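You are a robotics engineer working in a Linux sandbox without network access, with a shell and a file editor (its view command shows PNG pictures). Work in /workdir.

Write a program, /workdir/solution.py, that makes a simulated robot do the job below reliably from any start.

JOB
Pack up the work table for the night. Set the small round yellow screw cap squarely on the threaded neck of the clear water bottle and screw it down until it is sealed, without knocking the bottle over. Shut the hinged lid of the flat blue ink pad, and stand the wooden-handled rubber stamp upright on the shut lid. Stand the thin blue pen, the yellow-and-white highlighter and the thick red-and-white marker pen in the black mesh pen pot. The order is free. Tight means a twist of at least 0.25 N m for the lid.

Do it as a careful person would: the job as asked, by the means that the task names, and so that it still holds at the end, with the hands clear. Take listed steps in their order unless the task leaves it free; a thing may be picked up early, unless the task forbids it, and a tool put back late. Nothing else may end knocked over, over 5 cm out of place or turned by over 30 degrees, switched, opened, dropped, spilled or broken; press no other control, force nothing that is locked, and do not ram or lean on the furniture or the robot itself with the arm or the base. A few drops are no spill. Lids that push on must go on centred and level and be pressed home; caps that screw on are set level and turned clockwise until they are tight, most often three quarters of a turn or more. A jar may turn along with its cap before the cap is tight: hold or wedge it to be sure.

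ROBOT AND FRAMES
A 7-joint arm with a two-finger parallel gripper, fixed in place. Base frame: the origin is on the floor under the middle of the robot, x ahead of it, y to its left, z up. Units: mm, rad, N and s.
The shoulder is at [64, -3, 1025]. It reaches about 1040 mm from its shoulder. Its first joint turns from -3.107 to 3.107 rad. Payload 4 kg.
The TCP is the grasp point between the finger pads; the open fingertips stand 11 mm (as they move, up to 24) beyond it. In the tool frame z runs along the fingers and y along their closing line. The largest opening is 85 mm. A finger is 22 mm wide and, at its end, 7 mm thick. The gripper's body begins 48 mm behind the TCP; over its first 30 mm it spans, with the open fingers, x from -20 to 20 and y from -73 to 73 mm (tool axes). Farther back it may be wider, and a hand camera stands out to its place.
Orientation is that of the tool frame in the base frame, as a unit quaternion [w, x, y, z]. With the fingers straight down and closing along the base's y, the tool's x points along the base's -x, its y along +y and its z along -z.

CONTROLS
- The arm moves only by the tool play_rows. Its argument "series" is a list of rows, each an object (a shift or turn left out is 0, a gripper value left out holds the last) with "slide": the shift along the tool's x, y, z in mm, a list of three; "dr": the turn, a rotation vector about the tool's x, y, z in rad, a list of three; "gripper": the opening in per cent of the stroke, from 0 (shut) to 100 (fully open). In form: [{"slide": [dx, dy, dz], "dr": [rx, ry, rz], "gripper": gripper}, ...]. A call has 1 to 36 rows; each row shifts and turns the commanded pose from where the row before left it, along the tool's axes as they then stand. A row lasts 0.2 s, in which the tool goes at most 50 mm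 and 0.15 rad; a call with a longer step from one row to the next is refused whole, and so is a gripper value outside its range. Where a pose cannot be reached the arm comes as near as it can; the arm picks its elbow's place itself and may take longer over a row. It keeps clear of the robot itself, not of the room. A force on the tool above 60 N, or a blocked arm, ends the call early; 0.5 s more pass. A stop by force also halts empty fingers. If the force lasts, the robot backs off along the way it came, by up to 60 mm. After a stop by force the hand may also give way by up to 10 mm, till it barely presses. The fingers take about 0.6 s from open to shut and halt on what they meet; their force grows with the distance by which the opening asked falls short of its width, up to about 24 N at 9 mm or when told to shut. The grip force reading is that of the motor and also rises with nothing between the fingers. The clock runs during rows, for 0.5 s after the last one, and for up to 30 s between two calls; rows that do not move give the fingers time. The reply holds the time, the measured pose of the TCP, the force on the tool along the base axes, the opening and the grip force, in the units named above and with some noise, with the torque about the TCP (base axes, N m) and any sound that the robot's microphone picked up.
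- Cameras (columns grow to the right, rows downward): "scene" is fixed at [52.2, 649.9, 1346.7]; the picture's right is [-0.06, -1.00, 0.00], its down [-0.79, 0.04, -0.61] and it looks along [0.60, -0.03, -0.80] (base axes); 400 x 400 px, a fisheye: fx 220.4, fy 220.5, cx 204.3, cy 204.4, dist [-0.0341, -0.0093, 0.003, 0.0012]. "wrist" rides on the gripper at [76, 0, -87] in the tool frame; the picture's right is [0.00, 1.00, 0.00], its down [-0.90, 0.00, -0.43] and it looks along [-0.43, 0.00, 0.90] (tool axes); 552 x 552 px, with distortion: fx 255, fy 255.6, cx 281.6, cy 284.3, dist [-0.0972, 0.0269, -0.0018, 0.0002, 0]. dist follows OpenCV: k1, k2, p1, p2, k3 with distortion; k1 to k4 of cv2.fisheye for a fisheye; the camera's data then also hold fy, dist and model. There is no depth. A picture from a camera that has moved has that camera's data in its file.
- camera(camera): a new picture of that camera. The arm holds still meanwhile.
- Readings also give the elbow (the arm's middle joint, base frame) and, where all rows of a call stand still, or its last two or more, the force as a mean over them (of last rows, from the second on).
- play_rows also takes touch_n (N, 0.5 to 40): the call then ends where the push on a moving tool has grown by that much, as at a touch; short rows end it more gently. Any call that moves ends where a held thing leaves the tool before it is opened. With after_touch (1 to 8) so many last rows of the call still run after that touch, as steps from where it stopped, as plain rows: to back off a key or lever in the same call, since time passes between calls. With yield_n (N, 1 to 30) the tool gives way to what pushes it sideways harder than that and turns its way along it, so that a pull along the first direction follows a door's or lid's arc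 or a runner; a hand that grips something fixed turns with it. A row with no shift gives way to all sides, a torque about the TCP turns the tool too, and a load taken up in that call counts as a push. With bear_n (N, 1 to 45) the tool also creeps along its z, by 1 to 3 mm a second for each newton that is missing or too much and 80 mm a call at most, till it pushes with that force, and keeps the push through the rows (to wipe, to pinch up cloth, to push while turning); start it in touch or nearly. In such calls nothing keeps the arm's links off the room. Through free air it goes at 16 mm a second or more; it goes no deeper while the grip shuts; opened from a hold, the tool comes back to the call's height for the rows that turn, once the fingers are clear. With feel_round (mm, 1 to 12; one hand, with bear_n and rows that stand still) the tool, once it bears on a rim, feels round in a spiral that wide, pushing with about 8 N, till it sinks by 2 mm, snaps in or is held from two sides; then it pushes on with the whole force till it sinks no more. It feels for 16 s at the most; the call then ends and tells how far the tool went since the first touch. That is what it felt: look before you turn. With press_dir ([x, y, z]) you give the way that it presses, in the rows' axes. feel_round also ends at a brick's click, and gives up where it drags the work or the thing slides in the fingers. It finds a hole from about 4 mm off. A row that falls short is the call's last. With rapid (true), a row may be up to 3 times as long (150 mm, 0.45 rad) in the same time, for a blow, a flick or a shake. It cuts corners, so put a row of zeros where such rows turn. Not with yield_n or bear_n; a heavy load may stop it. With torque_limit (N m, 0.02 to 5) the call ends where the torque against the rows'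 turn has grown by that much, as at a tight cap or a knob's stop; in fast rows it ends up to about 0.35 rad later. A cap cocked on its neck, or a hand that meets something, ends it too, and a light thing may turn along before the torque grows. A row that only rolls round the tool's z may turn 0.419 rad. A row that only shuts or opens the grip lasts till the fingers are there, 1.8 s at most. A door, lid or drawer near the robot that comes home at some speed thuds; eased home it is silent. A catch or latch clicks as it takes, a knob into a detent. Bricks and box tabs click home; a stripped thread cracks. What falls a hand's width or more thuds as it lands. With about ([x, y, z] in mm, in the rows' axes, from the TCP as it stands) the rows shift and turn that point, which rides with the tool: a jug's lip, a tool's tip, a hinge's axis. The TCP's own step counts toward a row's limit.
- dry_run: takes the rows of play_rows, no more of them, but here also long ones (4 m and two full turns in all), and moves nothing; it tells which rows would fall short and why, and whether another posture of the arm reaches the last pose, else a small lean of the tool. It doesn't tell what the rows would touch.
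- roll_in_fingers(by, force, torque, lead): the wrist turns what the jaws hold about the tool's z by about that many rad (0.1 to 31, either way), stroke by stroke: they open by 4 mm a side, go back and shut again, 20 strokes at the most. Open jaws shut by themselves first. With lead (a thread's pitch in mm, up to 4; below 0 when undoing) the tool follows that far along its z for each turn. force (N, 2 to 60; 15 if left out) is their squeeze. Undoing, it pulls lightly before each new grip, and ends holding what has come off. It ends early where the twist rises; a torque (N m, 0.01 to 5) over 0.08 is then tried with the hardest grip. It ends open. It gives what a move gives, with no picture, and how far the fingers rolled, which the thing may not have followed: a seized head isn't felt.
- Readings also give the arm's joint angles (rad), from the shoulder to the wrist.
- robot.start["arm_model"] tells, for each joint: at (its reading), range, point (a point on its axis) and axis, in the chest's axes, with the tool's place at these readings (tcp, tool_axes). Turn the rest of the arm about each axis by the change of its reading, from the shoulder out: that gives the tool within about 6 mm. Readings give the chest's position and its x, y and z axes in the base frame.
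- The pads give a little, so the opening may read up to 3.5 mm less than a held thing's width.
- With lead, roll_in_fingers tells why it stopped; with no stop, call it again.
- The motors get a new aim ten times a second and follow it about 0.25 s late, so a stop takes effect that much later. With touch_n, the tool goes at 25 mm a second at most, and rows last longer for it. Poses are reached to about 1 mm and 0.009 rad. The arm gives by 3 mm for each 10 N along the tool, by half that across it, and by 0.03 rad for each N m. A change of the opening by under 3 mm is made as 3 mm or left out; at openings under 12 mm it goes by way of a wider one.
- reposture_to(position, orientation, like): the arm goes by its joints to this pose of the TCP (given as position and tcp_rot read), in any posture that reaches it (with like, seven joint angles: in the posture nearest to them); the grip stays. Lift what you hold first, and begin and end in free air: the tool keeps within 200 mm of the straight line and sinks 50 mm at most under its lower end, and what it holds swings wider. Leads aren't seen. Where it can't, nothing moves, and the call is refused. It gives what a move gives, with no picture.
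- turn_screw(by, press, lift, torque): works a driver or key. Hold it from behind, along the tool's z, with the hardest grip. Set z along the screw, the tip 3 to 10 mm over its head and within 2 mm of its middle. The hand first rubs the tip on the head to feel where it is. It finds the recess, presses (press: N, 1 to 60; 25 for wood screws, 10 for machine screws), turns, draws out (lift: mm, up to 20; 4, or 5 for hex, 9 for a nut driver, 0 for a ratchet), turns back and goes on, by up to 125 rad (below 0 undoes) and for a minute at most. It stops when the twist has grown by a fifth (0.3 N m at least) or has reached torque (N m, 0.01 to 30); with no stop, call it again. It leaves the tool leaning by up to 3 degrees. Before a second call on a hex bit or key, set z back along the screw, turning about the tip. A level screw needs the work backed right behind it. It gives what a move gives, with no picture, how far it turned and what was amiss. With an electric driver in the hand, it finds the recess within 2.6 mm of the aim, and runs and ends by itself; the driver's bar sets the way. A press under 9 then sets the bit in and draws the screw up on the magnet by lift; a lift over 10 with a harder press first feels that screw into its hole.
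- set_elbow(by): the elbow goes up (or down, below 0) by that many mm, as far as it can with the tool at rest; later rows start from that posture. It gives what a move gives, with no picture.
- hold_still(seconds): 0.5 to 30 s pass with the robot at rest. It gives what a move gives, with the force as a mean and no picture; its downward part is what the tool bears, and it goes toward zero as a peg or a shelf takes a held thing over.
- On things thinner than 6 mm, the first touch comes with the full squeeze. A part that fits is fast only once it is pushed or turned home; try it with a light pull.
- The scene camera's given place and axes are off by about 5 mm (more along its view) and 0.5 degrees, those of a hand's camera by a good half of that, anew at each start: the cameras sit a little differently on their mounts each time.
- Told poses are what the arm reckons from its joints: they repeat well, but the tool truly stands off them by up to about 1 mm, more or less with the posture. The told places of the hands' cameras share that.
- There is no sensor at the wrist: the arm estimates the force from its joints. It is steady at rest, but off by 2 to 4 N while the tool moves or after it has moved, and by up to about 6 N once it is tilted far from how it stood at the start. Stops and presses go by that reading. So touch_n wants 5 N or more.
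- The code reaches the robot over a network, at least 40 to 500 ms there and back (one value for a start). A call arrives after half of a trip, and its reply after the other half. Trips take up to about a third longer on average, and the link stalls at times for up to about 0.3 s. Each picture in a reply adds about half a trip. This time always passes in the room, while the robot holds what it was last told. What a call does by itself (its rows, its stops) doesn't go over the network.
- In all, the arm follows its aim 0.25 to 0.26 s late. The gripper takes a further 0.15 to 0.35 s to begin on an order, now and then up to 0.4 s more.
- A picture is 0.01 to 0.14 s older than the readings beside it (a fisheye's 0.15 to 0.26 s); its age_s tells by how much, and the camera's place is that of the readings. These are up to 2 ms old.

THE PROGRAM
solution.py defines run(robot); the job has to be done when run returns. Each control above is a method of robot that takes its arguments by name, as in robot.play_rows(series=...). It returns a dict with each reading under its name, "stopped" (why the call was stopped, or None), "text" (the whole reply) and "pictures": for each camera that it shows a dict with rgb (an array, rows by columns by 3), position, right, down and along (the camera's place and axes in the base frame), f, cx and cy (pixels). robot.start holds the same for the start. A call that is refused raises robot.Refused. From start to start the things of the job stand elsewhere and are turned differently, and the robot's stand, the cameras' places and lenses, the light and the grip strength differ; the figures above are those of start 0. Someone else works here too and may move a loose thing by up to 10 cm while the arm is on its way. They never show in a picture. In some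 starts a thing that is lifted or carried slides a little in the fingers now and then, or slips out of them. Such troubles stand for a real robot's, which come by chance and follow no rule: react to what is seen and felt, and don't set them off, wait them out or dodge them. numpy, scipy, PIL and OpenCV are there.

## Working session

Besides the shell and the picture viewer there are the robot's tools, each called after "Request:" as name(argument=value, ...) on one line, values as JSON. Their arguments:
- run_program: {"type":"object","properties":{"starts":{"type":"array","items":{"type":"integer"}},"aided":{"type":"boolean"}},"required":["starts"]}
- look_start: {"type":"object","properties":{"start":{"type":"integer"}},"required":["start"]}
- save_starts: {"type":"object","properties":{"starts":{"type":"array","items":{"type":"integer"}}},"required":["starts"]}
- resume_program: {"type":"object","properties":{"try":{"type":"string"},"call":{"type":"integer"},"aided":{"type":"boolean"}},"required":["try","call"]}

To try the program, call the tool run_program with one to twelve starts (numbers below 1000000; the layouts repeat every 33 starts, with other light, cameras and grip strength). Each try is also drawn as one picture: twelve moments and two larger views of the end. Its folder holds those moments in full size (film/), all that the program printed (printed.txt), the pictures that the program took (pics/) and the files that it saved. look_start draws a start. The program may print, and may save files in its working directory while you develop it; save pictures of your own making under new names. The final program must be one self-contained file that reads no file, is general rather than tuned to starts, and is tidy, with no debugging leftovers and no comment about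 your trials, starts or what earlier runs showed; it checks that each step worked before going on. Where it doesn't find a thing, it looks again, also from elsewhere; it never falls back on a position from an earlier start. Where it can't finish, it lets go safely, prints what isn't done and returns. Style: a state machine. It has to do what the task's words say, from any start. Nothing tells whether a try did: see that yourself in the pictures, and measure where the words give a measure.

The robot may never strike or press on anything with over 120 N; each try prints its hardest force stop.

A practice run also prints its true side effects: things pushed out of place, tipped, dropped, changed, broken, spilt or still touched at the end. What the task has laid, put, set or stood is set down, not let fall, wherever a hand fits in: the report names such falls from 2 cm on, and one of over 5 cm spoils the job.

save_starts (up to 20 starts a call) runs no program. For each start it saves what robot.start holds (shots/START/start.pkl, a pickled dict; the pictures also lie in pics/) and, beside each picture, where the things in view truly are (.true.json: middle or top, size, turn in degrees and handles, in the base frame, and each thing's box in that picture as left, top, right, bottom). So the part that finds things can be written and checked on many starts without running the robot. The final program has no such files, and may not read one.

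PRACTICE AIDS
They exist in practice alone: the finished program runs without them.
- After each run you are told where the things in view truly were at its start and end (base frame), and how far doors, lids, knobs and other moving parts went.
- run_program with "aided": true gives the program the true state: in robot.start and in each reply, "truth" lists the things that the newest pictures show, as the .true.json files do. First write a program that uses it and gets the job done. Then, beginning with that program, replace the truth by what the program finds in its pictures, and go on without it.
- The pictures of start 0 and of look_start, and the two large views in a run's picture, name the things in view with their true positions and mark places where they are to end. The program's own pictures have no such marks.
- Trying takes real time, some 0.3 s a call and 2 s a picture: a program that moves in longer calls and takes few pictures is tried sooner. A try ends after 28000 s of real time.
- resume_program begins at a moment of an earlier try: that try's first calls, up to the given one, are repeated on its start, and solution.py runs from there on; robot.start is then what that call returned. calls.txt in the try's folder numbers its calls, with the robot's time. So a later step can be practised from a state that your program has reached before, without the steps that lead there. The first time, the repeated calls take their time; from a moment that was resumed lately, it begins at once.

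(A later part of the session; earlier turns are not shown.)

```bash
cd /workdir && sed -n 280,500p src/80_job.py
```

```text
        self.let_go()
        for task, words in TASKS.items():
            if task.name not in DEV.get("tasks", [task.name]): continue  #DEV
            if task not in self.done:
                print(f"Not done: {words}.")

    # ---- choosing what to do

    def survey(self):
        scene = self.scene
        views = scene.survey()
        for thing in (BOTTLE, POT, *TASKS):
            scene.accept(thing, search([thing], views, scene.table, WORK_MIDDLE, WORK_REACH))
        scene.free_places = [seen.pose.p for thing, seen in scene.known.items() if thing.width]
        if not scene.free_places:
            raise Trouble("none of the loose things is to be seen")
        scene.clutter.note_views(views, scene.table, scene.posts())
        scene.planner.front = min(seen.x for seen in scene.known.values()) + 20.0
        return self.choose

    def choose(self):
        scene = self.scene
        if not scene.free_places:
            return self.survey if self.failures[None] < 3 else None
        if self.task and self.task not in self.done and self.failures[self.task] // 3 > self.rechecks[self.task]:
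            return self.recheck
        tasks = [task for task in TASKS if task not in self.done and self.failures[task] < TRIES
                 and (task is not STAMP or PAD in self.done)]
        tasks = [task for task in tasks if task.name in DEV.get("tasks", [task.name])]  #DEV
        if not tasks:
            self.task = None
            return self.review if self.failures[None] < 3 else None
        self.task = min(tasks, key=lambda task: self.failures[task] // 3)
        if self.missing():
            return self.search
        if self.task is PAD:
            return self.shut_lid
        return self.tighten_cap if self.task is CAP and self.forms[BOTTLE] is CAPPED_BOTTLE else self.pick

    def needed(self):
        """The things whose places have to be known for the task."""
        if self.task is CAP and self.forms[BOTTLE] is CAPPED_BOTTLE:
            return [BOTTLE]
        return list(dict.fromkeys([GOALS[self.task], self.task]))

    def missing(self):
        return [thing for thing in self.needed() if thing not in self.scene.known]

    def possible_forms(self, thing):
        settled = thing is POT or thing is PAD and PAD in self.done
        return [self.forms[thing]] if settled else FORMS.get(thing, [thing])

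    def change_form(self, thing, form):
        self.forms[thing] = form
        self.scene.known[thing] = replace(self.scene.known[thing], form=form)

    def note_form(self, thing):
        if thing in self.forms:
            self.forms[thing] = self.scene.known[thing].form

    def search(self):
        scene, thing = self.scene, self.missing()[0]
        if thing in PENS and thing in scene.lost and apart(scene.lost[thing], scene.place(POT)) < 100.0:
            if not scene.missing_from_pot([thing]):
                return self.finish_task
        if not scene.locate(thing, self.possible_forms(thing)):
            if thing is CAP:
                scene.lose(BOTTLE, scene.place(BOTTLE))
            raise Trouble(f"the {thing.name} is not to be seen")
        self.note_form(thing)
        return self.choose

    def recheck(self):
        """Look closely at the things of a task that keeps failing: they may not be as they seemed."""
        scene = self.scene
        self.rechecks[self.task] = self.failures[self.task] // 3
        for thing in self.needed():
            forms = self.possible_forms(thing)
            if thing in scene.known and not scene.inspect(thing, forms, scene.known[thing]):
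                scene.lose(thing, scene.place(thing))
            if thing in scene.known or scene.locate(thing, forms):
                self.note_form(thing)
        return self.choose

    def finish_task(self):
        self.done.add(self.task)
        return self.choose

    def review(self):
        """Look once more at all that was done, and take up again what does not hold."""
        scene = self.scene
        if CAP in self.done and not scene.track(BOTTLE, scene.look_round(scene.place(BOTTLE, SEALED_TOP), 220.0)):
            scene.lose(BOTTLE, scene.place(BOTTLE))
            return self.take_up_again([CAP])
        if STAMP in self.done and not self.stamp_stands():
            return self.take_up_again([STAMP])
        pens = self.done.intersection(PENS)
        if pens and POT not in scene.known and not scene.locate(POT, self.possible_forms(POT)):
            raise Trouble("the pen pot is not to be seen")
        absent = pens and scene.missing_from_pot(pens)
        for pen in absent:
            scene.lose(pen, scene.place(POT))
        return self.take_up_again(absent) if absent else None

    def take_up_again(self, tasks):
        for task in tasks:
            self.done.remove(task)
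            self.failures[task] += 1
        return self.choose

    def recover(self):
        """Get the hand clear. What is still held gets one more try and is then put down; what has slipped is lost."""
        arm, scene = self.arm, self.scene
        arm.carrying = False
        if scene.hold:
            arm.rest(1.0)
            arm.carrying = arm.width > EMPTY
            if not arm.carrying:
                scene.lose(self.task, arm.pose.to_base(scene.hold.pose.p))
                scene.hold = None
        elif arm.opening == 0.0 and arm.width > EMPTY:
            arm.open_to(min(arm.width + 16.0, STROKE))
        in_pot = self.task in PENS and scene.hold and POT in scene.known and apart(arm.pose.p, scene.place(POT)) < 70.0
        rise = scene.table + (280.0 if in_pot or self.near_bottle() else 110.0) - arm.pose.p[2]
        if rise > 0.0:
            arm.withdraw(rise * UP)
        if not scene.hold:
            return self.choose
        retry, self.retry = self.retry, self.put_down
        return retry if GOALS[self.task] in scene.known else self.put_down

    def near_bottle(self):
        return BOTTLE in self.scene.known and apart(self.arm.pose.p, self.scene.place(BOTTLE)) < 50.0

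    def let_go(self):
        """Should a thing still be held at the end, lower it onto whatever is below and let go."""
        arm = self.arm
        if self.scene.hold:
            arm.carrying = False
            arm.feel_to(arm.aim.raised(self.scene.table - arm.aim.p[2]), step=5.0)
            arm.open_to(self.scene.hold.form.width + 20.0)
            arm.withdraw(100.0 * UP)

    # ---- picking up and setting down

    def deliveries(self, form):
        """For a thing held in this form: how to plan the next step, what that is meant to touch, and its state."""
        righting = (righting_ways, [], self.put_down)
        if self.task is CAP:
            return [(cap_ways, [BOTTLE], self.set_cap)] if form is CAP else [righting]
        if self.task is STAMP:
            return [(stamp_ways, [PAD], self.set_stamp), righting]
        return [(pen_ways, [POT], self.stand_pen)]

    def touched(self):
        """What the fingers need not keep off when they go for the thing: itself, and the pad if it lies on that."""
        raised = self.scene.known[self.task].support > self.scene.table + 10.0
        return [self.task, PAD] if raised and PAD in self.done else [self.task]

    def pick_ways(self):
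        """Grasps that suit the next step as well. Failing those, any grasp, to move the thing to a better place."""
        scene, seen = self.scene, self.scene.known[self.task]
        plans, best = [], np.inf
        for cost, poses in sorted(grasps(seen), key=lambda group: group[0]):
            if best < cost + 2.0:
                break
            if not scene.rank([Plan(pick_path(grasp)) for grasp in poses], self.touched()):
                continue
            plans += [Plan(pick_path(grasp), cost + 30.0, self.put_down) for grasp in poses]
            hold = Hold(seen, poses[0])
            for choice, (ways, goal, state) in enumerate(self.deliveries(seen.form)):
                onward = scene.rank(ways(scene, hold), [self.task, *goal], hold)
                if onward:
                    paths = [path for grasp in poses for path in centring_paths(grasp, seen.pose.p)] \
                        if seen.form is CAP else map(pick_path, poses)
                    direct = [Plan(path, cost + onward[0].cost + 4.0 * choice, state) for path in paths]
                    best = min([best] + [plan.cost for plan in scene.rank(direct, self.touched())[:1]])
                    plans += direct
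        return plans

    def pick(self):
        arm, scene, thing = self.arm, self.scene, self.task
        arm.open_to(thing.width + 21.0)
        try:
            plan = scene.approach(thing, self.pick_ways, self.touched())
        except NoWay:
            return self.nudge
        rise = self.come_down(plan.poses[2])
        *poses, lifted, away = (pose.raised(rise) for pose in plan.poses[2:])
        if len(poses) > 1:
            self.centre_cap(poses)
        else:
            self.grip()
        scene.hold, arm.carrying, self.retry = Hold(scene.known.pop(thing), arm.pose), True, plan.detail
        scene.photograph()
        arm.move(lifted, 10.0)
        arm.move(away)
        return plan.detail

    def come_down(self, grasp):
        """Lower the open fingers round the thing, and return how much higher than planned they have to stay.

        Where they are to end close over what the thing lies on, they touch that first, to learn its height.
        """
        arm, scene = self.arm, self.scene
        support = scene.known[self.task].support
        low = lowest_tip(grasp, self.task.width) < support + 4.0
        goal = grasp.raised(support - lowest_tip(grasp, arm.opening)) if low else grasp
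        arm.move_exactly(grasp.raised(28.0))
        scene.confirm(self.task)
        touched = (arm.feel_to(goal.raised(7.0), force=7.0, step=5.0)
                   or arm.feel_to(goal.raised(-16.0 if low else 0.0), step=1.5))
        rise = arm.pose.p[2] - goal.p[2]
        say("came down", touched, rise, arm.force)  #DEV
        if rise > 5.0:
            scene.lose(self.task, goal.p)
            scene.clutter.note_touch(arm.pose.to_base(finger_balls(arm.opening)[:4, :3]))
            raise Trouble("a finger came down on something")
        if touched and low and abs(support - scene.table) < 0.1:
            scene.note_table(support + rise)
        elif touched and not low:
```

```bash
cd /workdir && cat src/70_scene.py
```

```text
# ---------------------------------------------------------------------------- what the robot knows

# Where the camera surveys the table from: x, y, height over the shoulder, heading and tilt.
SURVEY = ((400, -80, 265, 0.0, 0.3), (400, 200, 265, 0.2, 0.3), (340, 470, 265, 0.5, 0.3),
          (520, 330, 205, 1.9, 0.0), (620, 220, 245, 0.3, 0.5), (580, 60, 205, -1.3, 0.0))
WORK_MIDDLE, WORK_REACH = (600.0, 200.0), 600.0
HEADINGS = np.linspace(0.0, 2 * math.pi, 18, endpoint=False)


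class Clutter:
    """A map of where the fingers should not come down: where the table top is not bare, or where they met something."""

    STEP = 4.0

    def __init__(self):
        offsets = np.arange(-WORK_REACH, WORK_REACH, self.STEP)
        self.cells = np.dstack(np.meshgrid(WORK_MIDDLE[0] + offsets, WORK_MIDDLE[1] + offsets))
        self.weights = np.zeros(self.cells.shape[:2], np.float32)

    def near(self, place, radius):
        return np.linalg.norm(self.cells - place[:2], axis=2) < radius

    def note_views(self, views, table, posts):
        """Mark what no view shows as bare wood, apart from the job's own things."""
        spots = np.dstack([self.cells, np.full(self.weights.shape, table)])
        wood = COLOURS.index("wood")
        covered = np.max([sample(view.evidence[wood], view.project(spots)) for view in views], 0) <= 0.0
        for post in posts:
            covered &= ~self.near(post, post[2] + 6.0)
        solid = cv2.erode(covered.astype(np.float32), np.ones((3, 3)))
        self.weights += cv2.GaussianBlur(cv2.dilate(solid, np.ones((9, 9))), (0, 0), 1.0)

    def note_touch(self, places):
        for place in places:
            self.weights += self.near(place, 12.0)

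    def under(self, poses, balls, table):
        """The greatest weight under those of the hand's balls that come down low in these poses."""
        low = [centres[centres[:, 2] - balls[:, 3] < table + 20.0, :2]
               for centres in (pose.to_base(balls[:, :3]) for pose in poses if pose.p[2] < table + 120.0)]
        spots = np.vstack([self.cells[0, 0] - 100.0, *low])
        return float(sample(self.weights, (spots[None] - self.cells[0, 0]) / self.STEP).max())


class Hold:
    """A thing between the fingers: x and z of its origin in tool axes, and the hand's tilt that makes it upright."""

    def __init__(self, seen, hand):
        inner = hand.seeing(seen.pose)
        self.form = seen.form
        self.origin = seen.pose.p
        self.numbers = self.as_taken = np.array([inner.p[0], inner.p[2], math.atan2(inner.R[0, 2], -inner.R[2, 2])])
        self.first_seen = None
        self.change = np.zeros(3)

    @staticmethod
    def pose_for(numbers):
        x, z, slant = numbers
        return Pose(np.array([x, 0.0, z]), aimed(0.0).T @ turn([0.0, slant, 0.0]))

    @property
    def pose(self):
        return self.pose_for(self.numbers)

    def setting(self, origin, heading, pitches=(0.0,)):
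        """The hand's pose that brings the thing's origin to a place, at the handiest of these pitches."""
        tilt = min((wrapped(self.numbers[2] - pitch) for pitch in pitches), key=abs)
        return Pose.putting(self.pose.p, origin, aimed(heading, tilt))

    def left_at(self, hand, form, support):
        """How the thing rests in this form once the hand has let go of it."""
        pose = hand.carrying(self.pose)
        return Sighting(form, *pose.p[:2], support, bearing(-pose.R[:, 2]) if form.headings > 1 else 0.0)

    def balls(self):
        return np.column_stack([self.pose.to_base(self.form.bulk[:, :3]), self.form.bulk[:, 3]])

    def watch(self, view):
        """Leave the held thing out of a view, and see how it has slid since the first view of it.

        The thin pen's distance from the camera is uncertain, so only a large slide of it counts.
        """
        def shape(numbers):
            return self.form.at(view.tool.carrying(self.pose_for(numbers)))

        start = self.numbers if self.first_seen is None else self.first_seen + self.change
        seen, agreement = fit([view], shape, start, (2.0, 2.0, 0.06), least_in_sight=0.2, stiffness=3.0)
        if self.first_seen is None:
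            self.first_seen = seen
        if agreement > 0.55:
            self.change = seen - self.first_seen
        if self.form in PENS:
            slid = self.form is not THIN_PEN or np.linalg.norm(self.change[:2]) > 10.0
            self.numbers = self.as_taken + self.change * slid
        watched(self, view, seen, agreement, np.linalg.norm(np.subtract(*[view.project(np.vstack([piece for _, piece in shape(numbers)])) for numbers in (seen, start)]), axis=1).mean())  #DEV
        ball = turned((-1.0, 0.4), (-0.4, 1.0), (0.4, 1.0), (1.0, 0.4))
        view.hide([piece for _, piece in shape(self.first_seen + self.change)]
                  + [view.tool.to_base(centre) + radius * ball for *centre, radius in self.balls()])

    def note_touch(self, early):
        """Work out a slide from how much too early the thing touched down, and how far it has gone across the view.

        The view is less sure than the touch, so a small slide to the side is taken for none.
        Return how far off the thing is, in tool axes, if that choice is wrong.
        """
        x, z, slant = self.as_taken
        down = np.array([-math.sin(slant), math.cos(slant)])
        across = np.array([z - HAND_CAMERA[2], HAND_CAMERA[0] - x])
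        sunk = early + down @ (self.numbers[:2] - (x, z))
        aside = np.linalg.solve([down, across], [sunk, across @ self.change[:2]]) - sunk * down
        say("slide", early, self.change, aside)  #DEV
        slid = np.linalg.norm(aside) > 3.0
        self.numbers = self.as_taken + np.r_[sunk * down + aside * slid, 0.0]
        return np.insert(-aside if slid else aside, 1, 0.0)


class Scene:
    """What has been seen of the table, the looks that keep it up to date, and the ways across it."""

    def __init__(self, robot):
        self.robot = robot
        self.arm = Arm(robot)
        kinematics = Kinematics(robot.start)
        self.shoulder = kinematics.shoulder
        self.planner = Planner(kinematics, table=self.shoulder[2] - 25.0)
        self.mount = None
        self.cast = None
        self.known = {}
        self.lost = {}
        self.clutter = Clutter()
        self.free_places = []
        self.in_pot = np.zeros((0, 2))
        self.hold = None

    @property
    def table(self):
        return self.planner.table

    def place(self, thing, height=0.0):
        """The point at a height over the table where a thing was last seen."""
        return at_height(self.known[thing].pose.p, self.table + height)

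    def note_table(self, felt):
        """Take over the table's height from a touch; the camera sits that much further along its view."""
        rise, self.planner.table = felt - self.table, felt
        self.mount[5] -= rise
        self.known = {thing: replace(seen, support=seen.support + rise) for thing, seen in self.known.items()}

    def lose(self, thing, near):
        """Note that a thing has to be looked for again, first near a place."""
        self.known.pop(thing, None)
        self.lost[thing] = at_height(near, self.table)

    # ---- getting about

    def posts(self, without=()):
        posts = [post for thing, seen in self.known.items() if thing not in without
                 for post in seen.form.posts_at(seen.pose)]
        if len(self.in_pot) and POT in self.known and POT not in without:
            posts.append((*self.place(POT)[:2], 55.0, self.table + PEN_TOPS))
        return posts

    def rank(self, plans, without=(), hold=None):
        """The plans that can be carried out with the hand as it is, or with this hold, the best first."""
        hold = hold or self.hold
        width, load = (hold.form.width + 12.0, hold.balls()) if hold else (self.arm.width, NO_LOAD)
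        balls = np.vstack([finger_balls(width), load])
        plans = [replace(plan, cost=plan.cost + 8.0 * self.clutter.under(plan.poses, balls, self.table))
                 for plan in plans]
        return self.planner.rank(plans, width, self.posts(without), load, self.arm.q)

    def go(self, plans, without=()):
        """Go to the beginning of the best plan that there is a way to, and return that plan."""
        arm, planner = self.arm, self.planner
        load = self.hold.balls() if self.hold else NO_LOAD
        for plan in self.rank(plans, without)[:6]:
            for direct in (True, False):
                route = planner.route(arm.q, plan.posture, arm.width, load, self.posts(), direct)
                if not route:
                    shift = planner.way_out(arm.q, arm.width, load, self.posts())
                    say("way out", shift)  #DEV
                    if shift.any():
                        arm.move(arm.aim.shifted(shift), 12.0)
                    break
                say("go", len(route), "room", plan.room, "cost", plan.cost, plan.posture)  #DEV
                if all(arm.take_posture(q, planner.kinematics.pose(q)) for q in route):
                    return plan
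        raise NoWay("the arm has no free way there")

    # ---- looking

    def photograph(self):
        reply = self.robot.camera(camera="wrist")
        keep(reply, self.arm, "", self)  #DEV
        picture = reply["pictures"]["wrist"]
        self.cast = self.cast or colour_cast(picture["rgb"])
        view = View(picture, self.arm.pose, self.arm.width, self.cast)
        if self.mount is not None:
            view.set_mount(self.mount)
        if self.hold:
            self.hold.watch(view)
        return view

    def survey(self):
        """Pictures of the whole table from high up, each time from other places; the first calibrate the camera."""
        views = []
        for x, y, height, heading, tilt in SURVEY:
            camera = np.array([x, y, self.shoulder[2] + height])
            if self.mount is not None:
                camera += self.planner.random.uniform(-60.0, 60.0, 3) * (1.0, 1.0, 0.0)
            self.go([Plan([Pose.putting(HAND_CAMERA, camera - inward * level(bearing(camera)), aimed(heading, tilt))],
                          inward / 20.0) for inward in (0.0, 30.0, 60.0, 120.0)])
            views.append(self.photograph())
        if self.mount is None:
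            self.mount, self.planner.table = calibrate(views)
        return views

    def overlook(self, place, distance, slant=0.0, unlike=None, across=None):
        """A picture of a place from about this distance and slant; if asked, unlike a view or across a heading."""
        plans, lean = [], 0.1 if self.hold else -0.15
        for heading, tilt, further in itertools.product(HEADINGS, np.arange(-0.2, 0.9, 0.2), (0.0, 60.0, 140.0)):
            camera = place - (distance + further) * aimed(heading, tilt + lean)[:, 2]
            cost = 3.0 * abs(tilt + lean - slant) + further / 60.0
            if unlike:
                cost += max(0.0, 4.0 - 10.0 * apart(camera, unlike.camera.p) / distance)
            if across is not None:
                cost += 4.0 * abs(math.cos(heading - across))
            plans.append(Plan([Pose.putting(HAND_CAMERA, camera, aimed(heading, tilt))], cost))
        self.go(plans)
        return self.photograph()

    def look_round(self, place, distance, across=None):
        """Two pictures of a place, from above and at a slant."""
        above = self.overlook(place, distance)
        return [above, self.overlook(place, distance, 0.45 if across is None else 0.65, above, across)]

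    def mistaken(self, thing, sighting):
        """Whether a sighting of the bottle, the pot or the pad is in the place of another of them, seen better."""
        return any(other is not thing and not other.width and not thing.width and seen.agreement > sighting.agreement
                   and apart(seen.pose.p, sighting.pose.p) < other.radius for other, seen in self.known.items())

    def accept(self, thing, found):
        """Note the best of some sightings if it is good enough, and tell whether it is."""
        found = [one for one in found if not self.mistaken(thing, one)]
        report(self, thing, found)  #DEV
        if not found or found[0].agreement < found[0].form.sure:
            return False
        self.known[thing] = found[0]
        self.lost.pop(thing, None)
        self.planner.fence = max(self.planner.fence, found[0].x + 145.0)
        return True

    def track(self, thing, views):
        """Tell whether the views show a known thing, where it was or moved aside, and note where."""
        last = self.known[thing]
        found = [refine(last, views)]
        if found[0].agreement < last.form.sure + 0.15 or apart(found[0].pose.p, last.pose.p) > 6.0:
            found += search([last.form], views, last.support, last.pose.p, POSSIBLE_SHIFT + 30.0)
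        return self.accept(thing, sorted(found, key=lambda one: -one.agreement * backing(one, views)))

    def locate(self, thing, forms):
        """Search for a thing near where it was lost, then all over the table; tell whether it was found."""
        near, views = self.lost.get(thing), []
        for middle, reach in ([] if near is None else [(near, 250.0)]) + [(WORK_MIDDLE, WORK_REACH)]:
            views += self.survey() if middle is WORK_MIDDLE else self.look_round(middle, 400.0)
            candidates = search(forms, views, self.table, middle, reach)
            report(self, thing, candidates)  #DEV
            for _ in range(2):
                candidates = [one for one in candidates
                              if one.agreement > 0.55 * one.form.sure and not self.mistaken(thing, one)]
                if not candidates:
                    break
                if self.inspect(thing, forms, candidates[0]):
                    return True
                candidates = [one for one in candidates if apart(one.pose.p, candidates[0].pose.p) > 45.0]
        return False

    def inspect(self, thing, forms, rough):
        """Look closely at what may be the thing, to see how it rests; tell whether it is the thing."""
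        place = rough.pose.p
        views = self.look_round(place, 250.0, rough.heading if rough.form.pitch and rough.form.headings > 1 else None)
        found = [(backing(one, views), one) for one in search(forms, views, self.table, place, 45.0)]
        if thing.width:
            found += [(backing(one, views) / 1.2, one) for one in search(forms, views, self.table, place, 45.0, True)
                      if one.support > self.table - 3.0 and abs(one.pitch) < 0.6]
        found.sort(key=lambda pair: (pair[1].agreement < pair[1].form.sure, -pair[0]))
        say("inspect", *[(form_name(one.form), round(one.agreement, 2), int(b), round(float(one.support - self.table), 1), round(float(one.pitch), 2)) for b, one in found[:4]])  #DEV
        return self.accept(thing, [one for _, one in found])

    def approach(self, thing, ways, without=()):
        """Go to the beginning of the best of ways() and look at the thing; return the plan, fitted to what is seen."""
        for _ in range(4):
            before = self.known[thing]
            plan = self.go(ways(), without)
            view = self.photograph()
            if self.track(thing, [view]):
                old, new = before.pose, self.known[thing].pose
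                distance, angle = old.off(new)
                if distance < 10.0 and angle < 0.15:
                    return replace(plan, poses=[new.carrying(old.seeing(pose)) for pose in plan.poses])
            elif not self.track(thing, [self.overlook(before.pose.p, 380.0, unlike=view)]):
                self.lose(thing, before.pose.p)
                raise Trouble(f"the {thing.name} is not where it was seen")
        raise Trouble(f"the {thing.name} is not seen in one place for long")

    def confirm(self, thing, slack=8.0):
        """A last look before the hand touches: the thing has to be where it was, as far as it is in sight."""
        last, view = self.known[thing], self.photograph()
        if Window(view, last.pieces()).main_colour_in_sight(last.pieces()) > 0.3:
            seen = refine(last, [view], least_in_sight=0.1)
            say("confirm", thing.name, Window(view, last.pieces()).main_colour_in_sight(last.pieces()), seen.agreement, last.pose.off(seen.pose)[0], last.pose.off(seen.pose)[1], "v%d" % DEV["n"])  #DEV
            distance, angle = last.pose.off(seen.pose)
            if seen.agreement < 0.5 * last.form.sure or distance > slack or angle > 0.15:
                raise Trouble(f"the {thing.name} has moved")
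        else: say("confirm", thing.name, "NOT IN SIGHT", "v%d" % DEV["n"])  #DEV

    def pinpoint(self, thing, poses):
        """Measure a round thing from several sides of the hand's axis; the camera's own error is the same in each.

        Return the correction to what the last view alone says.
        """
        views, seen = [], []
        for pose in poses:
            self.arm.move(pose)
            self.arm.rest()
            views.append(self.photograph())
            seen.append(refine(self.known[thing], views[-1:]))

        def misfit(guess):
            place = at_height(guess, seen[0].pose.p[2])
            return np.concatenate([view.project(place) + guess[2:] - view.project(one.pose.p)
                                   for view, one in zip(views, seen)])

        best = least_squares(misfit, [seen[0].x, seen[0].y, 0.0, 0.0])
        say("pinpoint", best.x, np.abs(best.fun).max(), [round(s.agreement, 2) for s in seen], DEV["truth"].get("water bottle", {}).get("centre"), "axis", self.arm.pose.R[:, 2])  #DEV
        if max(one.agreement for one in seen) < seen[0].form.sure or np.abs(best.fun).max() > 1.5:
            raise Trouble(f"the {thing.name} is not seen in the same place each time")
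        self.known[thing] = replace(seen[0], x=best.x[0], y=best.x[1])
        return self.known[thing].pose.p - seen[-1].pose.p

    def missing_from_pot(self, pens):
        """Which of these pens do not stand in the pot; note as well which spots in it are taken.

        A pen seen end-on shows little of its colour, so one that is not seen at once gets a look from the side.
        """
        rim = self.place(POT, POT_RIM)
        views = self.look_round(rim, 230.0)
        if not self.track(POT, views):
            self.lose(POT, rim)
            raise Trouble("the pen pot is not where it was seen")
        offsets = np.dstack(np.meshgrid(*[np.arange(-44.0, 45.0, 4.0)] * 2, [PEN_TOPS - 25.0]))
        pixels = views[0].project(self.place(POT) + offsets)
        taken = np.max([sample(views[0].evidence[main_colour(pen)], pixels) for pen in PENS], axis=0) > 0.3
        self.in_pot = offsets[taken & (np.hypot(offsets[..., 0], offsets[..., 1]) < 44.0), :2]
        if not all(self.shows_in_pot(pen, views) for pen in pens):
            views.append(self.overlook(rim, 230.0, 0.55, across=bearing(rim - views[1].camera.p)))
        return {pen for pen in pens if not self.shows_in_pot(pen, views) or self.lies_by_pot(pen, views[0])}

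    def shows_in_pot(self, pen, views):
        """Whether the views show enough of the pen's colour within the pot's outline."""
        pot, area = self.place(POT), 0.0
        for view in views:
            inside = np.zeros(view.size, np.uint8)
            fill_outline(inside, view.project(pot + turned((POT_FLOOR, 30.0), (POT_RIM, POT_INSIDE))), 1)
            per_pixel = (np.linalg.norm(pot + POT_RIM * UP - view.camera.p) / view.focal[0]) ** 2
            area += per_pixel * np.sum(inside & (view.evidence[main_colour(pen)] > 0.3))
        say("in pot", pen.name, int(area), len(views), len(self.in_pot))  #DEV
        return area > 60.0

    def lies_by_pot(self, pen, above):
        """Whether a view from above shows the pen lying next to the pot, where it may show through the mesh."""
        pot = self.place(POT)
        say("by pot", pen.name, [round(one.agreement, 2) for one in search([pen], [above], self.table, pot, 140.0)])  #DEV
        return any(one.agreement > 0.55 and min(apart(post, pot) for post in pen.posts_at(one.pose)) > POT_INSIDE
                   for one in search([pen], [above], self.table, pot, 140.0))
```

```bash
cd /workdir && cat src/10_geometry.py src/30_planner.py
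```

```text
# ---------------------------------------------------------------------------- geometry

def turn(vector):
    return Rotation.from_rotvec(vector).as_matrix()


def turn_between(first, second):
    """The rotation vector, in base axes, that takes one orientation to another."""
    return Rotation.from_matrix(second @ np.swapaxes(first, -1, -2)).as_rotvec()


def level(heading):
    """The level unit vector with this heading."""
    return np.array([math.cos(heading), math.sin(heading), 0.0])


def at_height(place, z):
    return np.array([place[0], place[1], z], float)


def apart(first, second):
    """The level distance between two places."""
    return math.hypot(first[0] - second[0], first[1] - second[1])


def gap(first, second):
    """The least level gap between two sets of circles, each given as x, y, radius."""
    return min((apart(a, b) - a[2] - b[2] for a in first for b in second), default=np.inf)


def wrapped(angle):
    return (angle + math.pi) % (2 * math.pi) - math.pi


def bearing(place):
    return math.atan2(place[1], place[0])


def aimed(heading, tilt=0.0):
    """Fingers down, the camera on the side of heading, the tips leaning that way by tilt."""
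    upright = np.column_stack([level(heading), level(heading - math.pi / 2), -UP])
    return upright @ turn([0.0, tilt, 0.0])


@dataclass(frozen=True)
class Pose:
    p: np.ndarray
    R: np.ndarray

    @staticmethod
    def putting(tool_point, place, R):
        """The pose with orientation R that brings a point of the tool to a place."""
        return Pose(np.asarray(place, float) - R @ np.asarray(tool_point, float), R)

    def to_base(self, points):
        return np.asarray(points, float) @ self.R.T + self.p

    def to_tool(self, points):
        return (np.asarray(points, float) - self.p) @ self.R

    def carrying(self, inner):
        """Where something is that has the pose inner in these axes."""
        return Pose(self.to_base(inner.p), self.R @ inner.R)

    def seeing(self, other):
        """Another pose, in these axes."""
        return Pose(self.to_tool(other.p), self.R.T @ other.R)

    def shifted(self, by):
        return Pose(self.p + by, self.R)

    def raised(self, by):
        return self.shifted(by * UP)

    def backed(self, by):
        return self.shifted(-by * self.R[:, 2])

    def swung(self, vector, about):
        rotation = turn(vector)
        return Pose(about + rotation @ (self.p - about), rotation @ self.R)

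    def towards(self, other, share):
        return Pose(self.p + share * (other.p - self.p),
                    turn(share * turn_between(self.R, other.R)) @ self.R)

    def off(self, other):
        """The distance and the angle to another pose."""
        return np.linalg.norm(other.p - self.p), np.linalg.norm(turn_between(self.R, other.R))


# ---------------------------------------------------------------------------- keeping clear

CLUTTER_HEIGHT = 35.0
UNSEEN_HEIGHT = 320.0
POSSIBLE_SHIFT = 100.0
SWIVELS = (0.0, -0.7, 0.7)
NO_LOAD = np.zeros((0, 4))


def finger_balls(width):
    """Balls (x, y, z, radius in tool axes) that cover the fingers and their links."""
    tip, half = fingertip(width), width / 2
    one = [(-6, half + 4, tip - 5, 5.5), (6, half + 4, tip - 5, 5.5), (0, half + 5, tip - 18, 11),
           (0, half + 12, tip - 38, 15), (0, half / 2 + 33, -45, 18), (0, 52, -68, 20)]
    return np.array([(x, side * y, z, r) for x, y, z, r in one for side in (-1, 1)])


BODY_BALLS = np.array([(0, 0, -72, 26), (0, 0, -105, 44), (0, 0, -145, 58), (0, 0, -190, 52),
                       (0, 0, -235, 48), (0, 0, -275, 48), (0, 0, -310, 52), (52, 0, -100, 18),
                       (80, -22, -98, 20), (80, 0, -98, 20), (80, 22, -98, 20)], float)


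@dataclass
class Plan:
    """A way of doing a step: the poses to go through in straight lines, and the posture to begin in."""
    poses: list
    cost: float = 0.0
    detail: object = None
    posture: np.ndarray = None
    room: float = 0.0


class Planner:
    """Chooses postures and joint-space routes that keep the arm off the things on the table."""

    def __init__(self, kinematics, table):
        self.kinematics = kinematics
        self.table = table
        self.front, self.fence = 0.0, 820.0
        self.random = np.random.default_rng(0)

    def balls(self, q, width, load):
        """The balls of the fingers and their load, then those of the hand's body and the forearm."""
        tcp, tool, joints, _ = self.kinematics.forward(q)
        hand = np.vstack([finger_balls(width), load, BODY_BALLS])
        centres = tcp[:, None] + hand[:, :3] @ np.swapaxes(tool, 1, 2)
        shares = np.array([0.2, 0.4, 0.6, 0.8, 1.0])[:, None]
        forearm = joints[:, None, 5] + shares * (joints[:, None, 3] - joints[:, None, 5])
        return np.hstack([centres, forearm]), np.r_[hand[:, 3], [50.0] * 5], len(hand) - len(BODY_BALLS)

    def room(self, q, width, load, posts, travelling=False):
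        """The least gap, in each posture, to the upright cylinders in posts (x, y, radius, top).

        Low clutter counts too; the fingers may come down among it, except while travelling.
        Towards the fence, behind all of the job's things, there may be tall clutter.
        """
        centres, radii, fingers = self.balls(q, width, load)
        gaps = centres[..., 2] - radii - self.table - CLUTTER_HEIGHT
        if not travelling:
            gaps[:, :fingers] = np.inf
        gaps[:, fingers:] += 0.0 if travelling else 10.0
        gaps = np.minimum(gaps, np.maximum((self.fence - centres[..., 0] - radii) / 3.0,
                                           centres[..., 2] - radii - self.table - UNSEEN_HEIGHT))
        for x, y, radius, top in posts:
            beside = np.hypot(centres[..., 0] - x, centres[..., 1] - y) - radius
            above = centres[..., 2] - top
            outside = np.hypot(np.maximum(beside, 0.0), np.maximum(above, 0.0))
            gaps = np.minimum(gaps, outside + np.minimum(np.maximum(beside, above), 0.0) - radii)
        return gaps.min(1)

    def rank(self, plans, width, posts, load=NO_LOAD, q_now=None, least_room=4.0):
        """The plans that can be carried out, with their postures, the best first. A load should stay over the table."""
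        if not plans:
            return []
        swivel = np.tile(SWIVELS, len(plans))
        which = np.repeat(np.arange(len(plans)), len(SWIVELS))
        length = max(len(plan.poses) for plan in plans)
        paths = [plan.poses + plan.poses[-1:] * (length - len(plan.poses)) for plan in plans]
        p = np.array([[pose.p for pose in path] for path in paths])
        R = np.array([[pose.R for pose in path] for path in paths])
        first, good = self.kinematics.postures(p[which, 0], R[which, 0], swivel)
        q, room, strain = first, np.full(len(first), np.inf), np.zeros(len(first))
        for i in range(length):
            which, first, q, room, strain = (part[good] for part in (which, first, q, room, strain))
            if not len(q):
                return []
            q, good = self.kinematics.solve(p[which, i], R[which, i], q, 4)
            room = np.minimum(room, self.room(q, width, load, posts))
            good &= (room > least_room) & (q[:, 5] > 0.3)
            near_limit = np.maximum(np.abs(q) - self.kinematics.limits[:, 1] + 0.45, 0.0).sum(1)
            near_singular = np.maximum(0.6 - q[:, [3, 5]], 0.0).sum(1)
            strain = np.maximum(strain, 3.0 * near_limit + 2.0 * near_singular)
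        cost = strain + 0.5 * np.abs(first[:, 2]) + 4.0 * np.exp(-room / 15.0)
        if len(load):
            cost += np.maximum(self.front - p[which, :, 0].min(1), 0.0) / 30.0
        if q_now is not None:
            cost += 0.25 * np.abs(first - q_now).max(1)
        ranked = [replace(plans[which[i]], cost=plans[which[i]].cost + cost[i], posture=first[i], room=room[i])
                  for i in np.flatnonzero(good)]
        return sorted(ranked, key=lambda plan: plan.cost)

    def lifted(self, q, by):
        """A posture like q with the hand higher, drawn in as far as the arm's reach demands."""
        pose = self.kinematics.pose(q)
        inward = np.outer(np.arange(0.0, 201.0, 40.0), -level(bearing(pose.p)))
        count = len(inward)
        found, good = self.kinematics.solve(pose.p + by * UP + inward, np.tile(pose.R, (count, 1, 1)),
                                            np.tile(q, (count, 1)), 12, keep_elbow=True)
        good &= self.regular(found)
        return found[np.argmax(good)] if good.any() else None

    def way_out(self, q, width, load, posts):
        """The straight shift, up or back along the hand, that leads from a tight place to the most room."""
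        pose = self.kinematics.pose(q)
        shifts = np.array([up * UP - back * pose.R[:, 2] for up in (0.0, 30.0, 60.0) for back in (0.0, 30.0, 60.0)])
        found, rooms = np.tile(q, (len(shifts), 1)), []
        for share in (0.0, 0.3, 0.6, 1.0):
            found, good = self.kinematics.solve(pose.p + share * shifts, np.tile(pose.R, (len(shifts), 1, 1)), found, 6)
            rooms.append(np.where(good, self.room(found, width, load, posts, travelling=True), -np.inf))
        return shifts[np.argmax(np.where(np.min(rooms, 0) > rooms[0] - 1.0, np.minimum(rooms[-1], 40.0), -np.inf))]

    @staticmethod
    def regular(q):
        """Whether the elbow and the wrist are bent enough for the arm to find each posture."""
        return (q[:, 3] > 0.45) & (q[:, 5] > 0.5)

    @staticmethod
    def between(first, second, step=0.03):
        return np.linspace(first, second, 2 + int(np.abs(second - first).max() / step))

    def route_cost(self, stops, width, load, posts, margin):
        """Time on the way, plus a price for passing low where a thing may have been moved to."""
        q = np.vstack([self.between(a, b) for a, b in zip(stops, stops[1:])])
        posts = [post for post in posts if post[3] > self.table + CLUTTER_HEIGHT]
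        room = self.room(q, width, load, posts, travelling=True)
        walked = np.r_[0.0, np.cumsum(np.abs(np.diff(q, axis=0)).max(1))]
        wanted = np.minimum(margin, np.minimum(room[0] - 3.0 + 40.0 * walked,
                                               room[-1] - 3.0 + 40.0 * (walked[-1] - walked)))
        if (room < wanted).any():
            return np.inf
        widened = [(x, y, radius + POSSIBLE_SHIFT, top) for x, y, radius, top in posts]
        exposed = np.clip(1.0 - self.room(q, width, load, widened, travelling=True) / 15.0, 0.0, 4.0)
        path = np.linalg.norm(np.diff(self.kinematics.forward(q)[0], axis=0), axis=1)
        return walked[-1] + 0.15 * len(stops) + 0.004 * (exposed[1:] * path).sum()

    def route(self, start, goal, width, load, posts, direct=True):
        """The postures to stop at on a free way from start to goal, each a short hop from the last; or None."""
        rises = [[[]] + [[q] for q in (self.lifted(end, by) for by in (90.0, 180.0, 270.0)) if q is not None]
                 for end in (start, goal)]
        ways = [[start, *up, *down, goal] for up, down in itertools.product(*rises) if direct]
        for margin in (30.0, 30.0, 20.0, 12.0):
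            costs = [self.route_cost(stops, width, load, posts, margin) for stops in ways]
            if min(costs, default=np.inf) < np.inf:
                stops = ways[int(np.argmin(costs))]
                return [q for a, b in zip(stops, stops[1:]) for q in self.hops(a, b)]
            ways = [[start, *rises[0][self.random.integers(len(rises[0]))], self.detour(start, goal),
                     *rises[1][self.random.integers(len(rises[1]))], goal] for _ in range(40)]
        return None

    def detour(self, start, goal):
        """A random posture between two others, with the arm drawn up."""
        q = start + self.random.uniform(0.2, 0.8) * (goal - start) + self.random.normal(0.0, 0.2, 7)
        q[1], q[3] = self.random.uniform(-0.1, 0.4), self.random.uniform(0.9, 1.7)
        q[5] = max(q[5], 0.7)
        return np.clip(q, self.kinematics.limits[:, 0] + 0.15, self.kinematics.limits[:, 1] - 0.15)

    def hops(self, start, goal):
        """Split a joint move until the TCP stays near a straight line in each part, as the arm requires."""
        path = self.kinematics.forward(self.between(start, goal, 0.1))[0]
        bulge = np.linalg.norm(path - np.linspace(path[0], path[-1], len(path)), axis=1).max()
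        if bulge < 120.0 and path[:, 2].min() > min(path[0, 2], path[-1, 2]) - 25.0:
            return [goal]
        middles = start + np.outer((0.5, 0.4, 0.6, 0.3, 0.7, 0.2, 0.8), goal - start)
        middle = middles[np.argmax(self.regular(middles))]
        return self.hops(start, middle) + self.hops(middle, goal)
```

```bash
cd /workdir && cat src/60_finding.py; cat runs/072_start325/printed.txt 2>/dev/null || ls | head -50
```

```text
# ---------------------------------------------------------------------------- finding things

COLOURS = ("yellow", "red", "maroon", "blue", "black", "grey", "white", "wood")
WOOD_HUE = (0.325, -0.385)
MAP_STEP = 2.0


def hues(rgb, cast=(0.0, 0.0)):
    """For each pixel, in logarithms: its red and its blue against its green, less the camera's cast, and its green."""
    red, green, blue = np.moveaxis(np.log(np.asarray(rgb, np.float32) + 8.0), 2, 0)
    return red - green - cast[0], blue - green - cast[1], green


def colour_cast(rgb):
    """How far a picture shows the table top off the hue of its wood."""
    warm, cool, _ = hues(rgb)
    wood = (warm > 0.15) & (np.abs(warm + 0.83 * cool) < 0.17)
    return [float(np.median(np.r_[hue[wood] - usual, np.zeros(2000)])) for hue, usual in zip((warm, cool), WOOD_HUE)]


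def colour_evidence(view, cast):
    """For each colour, how surely each pixel shows it: from -1 to 1, and 0 where the hand hides it."""
    warm, cool, green = hues(view.rgb, cast)
    tint = warm + 0.83 * cool
    wood = (warm > 0.2) & (np.abs(tint) < 0.1) & (view.free > 0)
    light = green - np.median(np.r_[green[wood], [math.log(135.0)] * 2000])
    glare = np.clip((view.rgb[..., 0] - 240.0) / 12.0, 0.0, 1.0)
    tests = {"yellow": [(-tint - 0.13 - 0.09 * glare) / 0.07, (warm + 0.12) / 0.06, (light + 0.9) / 0.2],
             "red": [(tint - 0.5) / 0.2],
             "maroon": [(tint - 0.16) / 0.08, (0.8 - tint) / 0.15],
             "blue": [(cool - warm - 0.15) / 0.15],
             "black": [(-light - 0.18) / 0.12, (0.25 - warm) / 0.08, (0.3 + warm - cool) / 0.1],
             "grey": [(0.2 - light) / 0.3, (0.2 - warm) / 0.07, (0.06 + warm - cool) / 0.06],
             "white": [(light - 0.2) / 0.1, (cool + 0.18) / 0.08, (0.2 - warm) / 0.1],
             "wood": [(warm - 0.2) / 0.06, (0.12 - np.abs(tint)) / 0.05]}
    return [(np.clip(np.min(tests[colour], 0), -1.0, 1.0) * view.free).astype(np.float32) for colour in COLOURS]


def main_colour(form):
    return COLOURS.index(form.pieces[0][0])


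def paint(size, pieces, pixels, depths):
    """A map of which colour (counted from 1) each pixel should show; near pieces hide far ones."""
    canvas = np.zeros(size, np.uint8)
    for i in np.argsort(depths)[::-1]:
        fill_outline(canvas, pixels[i], COLOURS.index(pieces[i][0]) + 1)
    return canvas


class Window:
    """The part of a view round a thing, scaled to a handy size, to compare shapes with."""

    def __init__(self, view, pieces):
        self.view = view
        points = np.vstack([piece for _, piece in pieces])
        pixels = view.project(points)
        per_mm = view.focal[0] / np.linalg.norm(points.mean(0) - view.camera.p)
        self.corner = pixels.min(0) - 14.0 * per_mm
        span = pixels.max(0) + 14.0 * per_mm - self.corner
        self.zoom = math.sqrt(20000.0 / span.prod())
        self.blur, self.rim = (1.0 + per_mm) * self.zoom, 5.0 * per_mm * self.zoom
        columns, rows = np.meshgrid(*(np.arange(length * self.zoom) for length in span))
        grid = np.dstack([columns, rows]) / self.zoom + self.corner
        self.free = sample(view.free, grid) > 0
        self.evidence = np.stack([np.zeros(self.free.shape)] + [sample(layer, grid) for layer in view.evidence])
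        self.index = np.arange(self.free.size).reshape(self.free.shape)

    def paint(self, pieces):
        points = np.vstack([piece for _, piece in pieces])
        starts = np.cumsum([0] + [len(piece) for _, piece in pieces])
        pixels = np.split((self.view.project(points) - self.corner) * self.zoom, starts[1:-1])
        middles = np.add.reduceat(points, starts[:-1]) / np.diff(starts)[:, None]
        return paint(self.free.shape, pieces, pixels, np.linalg.norm(middles - self.view.camera.p, axis=1))

    def support(self, pieces):
        """The number of the picture's pixels that speak for this shape, less those against it."""
        return self.evidence.take(self.paint(pieces) * np.int64(self.free.size) + self.index).sum() / self.zoom ** 2

    def in_sight(self, pieces):
        painted = self.paint(pieces) > 0
        return (painted & self.free).sum() / max(painted.sum(), 1)

    def main_colour_in_sight(self, pieces):
        """The share of the main colour that neither the hand nor the thing's other pieces hide."""
        main = [piece for piece in pieces if piece[0] == pieces[0][0]]
        whole = self.paint(main)
        return np.sum((whole > 0) & (self.paint(pieces) == whole) & self.free) / max(np.sum(whole > 0), 1)

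    def agreement(self, pieces):
        """Near 1 where each part shows its colour and that colour ends at the outline."""
        painted = self.paint(pieces)
        layers = [layer for layer in np.unique(painted[self.free]) if layer]
        if not layers:
            return 0.0
        away, nearest = distance_transform_edt(painted == 0, return_indices=True)
        shown = (self.evidence.take(painted[tuple(nearest)] * np.int64(self.free.size) + self.index) + 1.0) / 2
        inside = [shown[(painted == layer) & self.free].mean() for layer in layers]
        around = shown[(away > self.blur) & (away < self.blur + self.rim) & self.free]
        return float(np.prod(inside) ** (1.0 / len(inside)) - around.sum() / max(len(around), 1))


def fit(views, shape, start, steps, least_in_sight=0.5, stiffness=0.0):
    """The numbers near start for which shape(numbers) suits the views best, and how well (0 to 1)."""
    start, steps = np.asarray(start, float), np.asarray(steps, float)
    change = np.zeros(len(start))

    def cost(change):
        pieces = shape(start + change * steps)
        return stiffness * (change @ change) - sum(window.support(pieces) for window in windows)

    for size in (1.0, -0.3):
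        pieces = shape(start + change * steps)
        windows = [window for window in (Window(view, pieces) for view in views)
                   if window.in_sight(pieces) > least_in_sight]
        if not windows:
            return start, 0.0
        simplex = change + np.vstack([np.zeros(len(start)), size * np.eye(len(start))])
        change = minimize(cost, change, method="Nelder-Mead",
                          options={"initial_simplex": simplex, "xatol": 0.06 * abs(size), "fatol": np.inf}).x
    best = start + change * steps
    agreements = sorted(window.agreement(shape(best)) for window in windows)
    return best, float(np.mean(agreements[len(agreements) // 2:]))


def template(form, heading):
    """Weights for each colour's map that pick out a thing as seen from straight above."""
    pieces = form.at(Sighting(form, 0.0, 0.0, 0.0, heading).pose)
    half = math.ceil((form.radius + 12.0) / MAP_STEP)
    painted = paint((2 * half + 1,) * 2, pieces, [piece[:, :2] / MAP_STEP + half for _, piece in pieces],
                    [-piece[:, 2].max() for _, piece in pieces])
    around = cv2.dilate(painted, np.ones((9, 9), np.uint8)) > cv2.dilate(painted, np.ones((3, 3), np.uint8))
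    around &= painted == 0
    layers = [layer for layer in np.unique(painted) if layer]
    return {layer - 1: ((painted == layer) / np.sum(painted == layer) - around / around.sum()) / len(layers)
            for layer in layers}


def likely_places(form, views, support, middle, reach, count=4):
    """Rough sightings within reach of middle, where the views, seen from above, look like the thing."""
    offsets = np.arange(-reach - form.radius, reach + form.radius, MAP_STEP)
    x, y = np.meshgrid(middle[0] + offsets, middle[1] + offsets)
    pixels = [view.project(np.dstack([x, y, np.full(x.shape, support + form.rest)])) for view in views]
    seen = sum(sample(view.free, at).astype(np.float32) for view, at in zip(views, pixels))
    maps = {layer: sum(sample(view.evidence[layer] + view.free, at) for view, at in zip(views, pixels)) / (seen + 0.5)
            for layer in template(form, 0.0)}
    headings = np.linspace(0.0, 2 * math.pi, form.headings, endpoint=False)
    scores = np.stack([sum(cv2.filter2D(maps[layer], -1, weights) for layer, weights in template(form, heading).items())
                       for heading in headings])
    best, places = np.where(np.hypot(x - middle[0], y - middle[1]) < reach, scores.max(0), 0.0), []
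    while len(places) < count and best.max() > 0.12:
        i = np.unravel_index(np.argmax(best), best.shape)
        places.append(Sighting(form, x[i], y[i], support, headings[np.argmax(scores[:, i[0], i[1]])]))
        best[np.hypot(x - x[i], y - y[i]) < 25.0] = 0.0
    if form is PAD:
        return [replace(place, heading=place.heading + flip, lid=1.8) for place in places for flip in (0.0, math.pi)]
    return places


def side_up(cap, views):
    """Which way up a flat cap lies: its open side is a dark hollow within a bright rim."""
    rings = [at_height(cap.pose.p, cap.support) + turned((2 * CAP.rest, radius)) for radius in (7.0, 10.5, 14.3)]
    for view in sorted(views, key=lambda view: np.linalg.norm(view.camera.p - cap.pose.p)):
        pixels = view.project(np.stack(rings))
        if sample(view.free, pixels).mean() > 0.8:
            inner, outer, rim = np.median(sample(view.rgb[..., 1], pixels), axis=1)
            return OPEN_CAP if (inner + outer) / 2 < 0.92 * rim else CAP
    return cap.form


def refine(rough, views, fallen=False, least_in_sight=0.5):
    """Fit a sighting to the views. A fallen thing may also lie on something else, or lean on it."""
    form = rough.form
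    steps = {"x": 4.0, "y": 4.0}
    if form.headings > 1:
        steps["heading"] = 0.08
    if form is PAD:
        steps["lid"] = 0.25
    if fallen:
        steps["support"] = 5.0
        if form in (*PENS, LYING_STAMP, STAMP_ON_END):
            steps["pitch"] = 0.15

    def sighting(numbers):
        return replace(rough, **dict(zip(steps, numbers)))

    best, agreement = fit(views, lambda numbers: sighting(numbers).pieces(),
                          [getattr(rough, name) for name in steps], list(steps.values()), least_in_sight)
    seen = replace(sighting(best), agreement=agreement)
    return replace(seen, form=side_up(seen, views)) if form in (CAP, OPEN_CAP) else seen


def backing(sighting, views):
    """How many pixels in all the views speak for a sighting, less those against it."""
    return max(sum(Window(view, sighting.pieces()).support(sighting.pieces()) for view in views), 0.0)


def search(forms, views, support, middle, reach, fallen=False):
    """Sightings of a thing in any of these forms within reach of middle, the best first."""
    found = [refine(rough, views, fallen) for form in forms
             for rough in likely_places(form, views, support, middle, reach)]
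    return sorted(found, key=lambda sighting: -sighting.agreement)


Trouble with standing the thin pen in the pot: the pen pot is not seen in one place for long.
Trouble with standing the thin pen in the pot: it slipped out of the fingers.
Trouble with standing the thin pen in the pot: the hand did not get where it was sent.
The cap is tight: it holds a twist of 0.44 N m.
Trouble with standing the thin pen in the pot: the hand did not get where it was sent.
Trouble with standing the thin pen in the pot: the hand did not get where it was sent.
Trouble with standing the thin pen in the pot: the hand did not get where it was sent.
Trouble with standing the thin pen in the pot: the hand did not get where it was sent.
Trouble with standing the thin pen in the pot: the hand did not get where it was sent.
Trouble with standing the thin pen in the pot: the hand did not get where it was sent.
Trouble with standing the thin pen in the pot: the hand did not get where it was sent.
Trouble with standing the thin pen in the pot: the hand did not get where it was sent.
Trouble with standing the thin pen in the pot: the hand did not get where it was sent.
Not done: standing the thin pen in the pot.
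```

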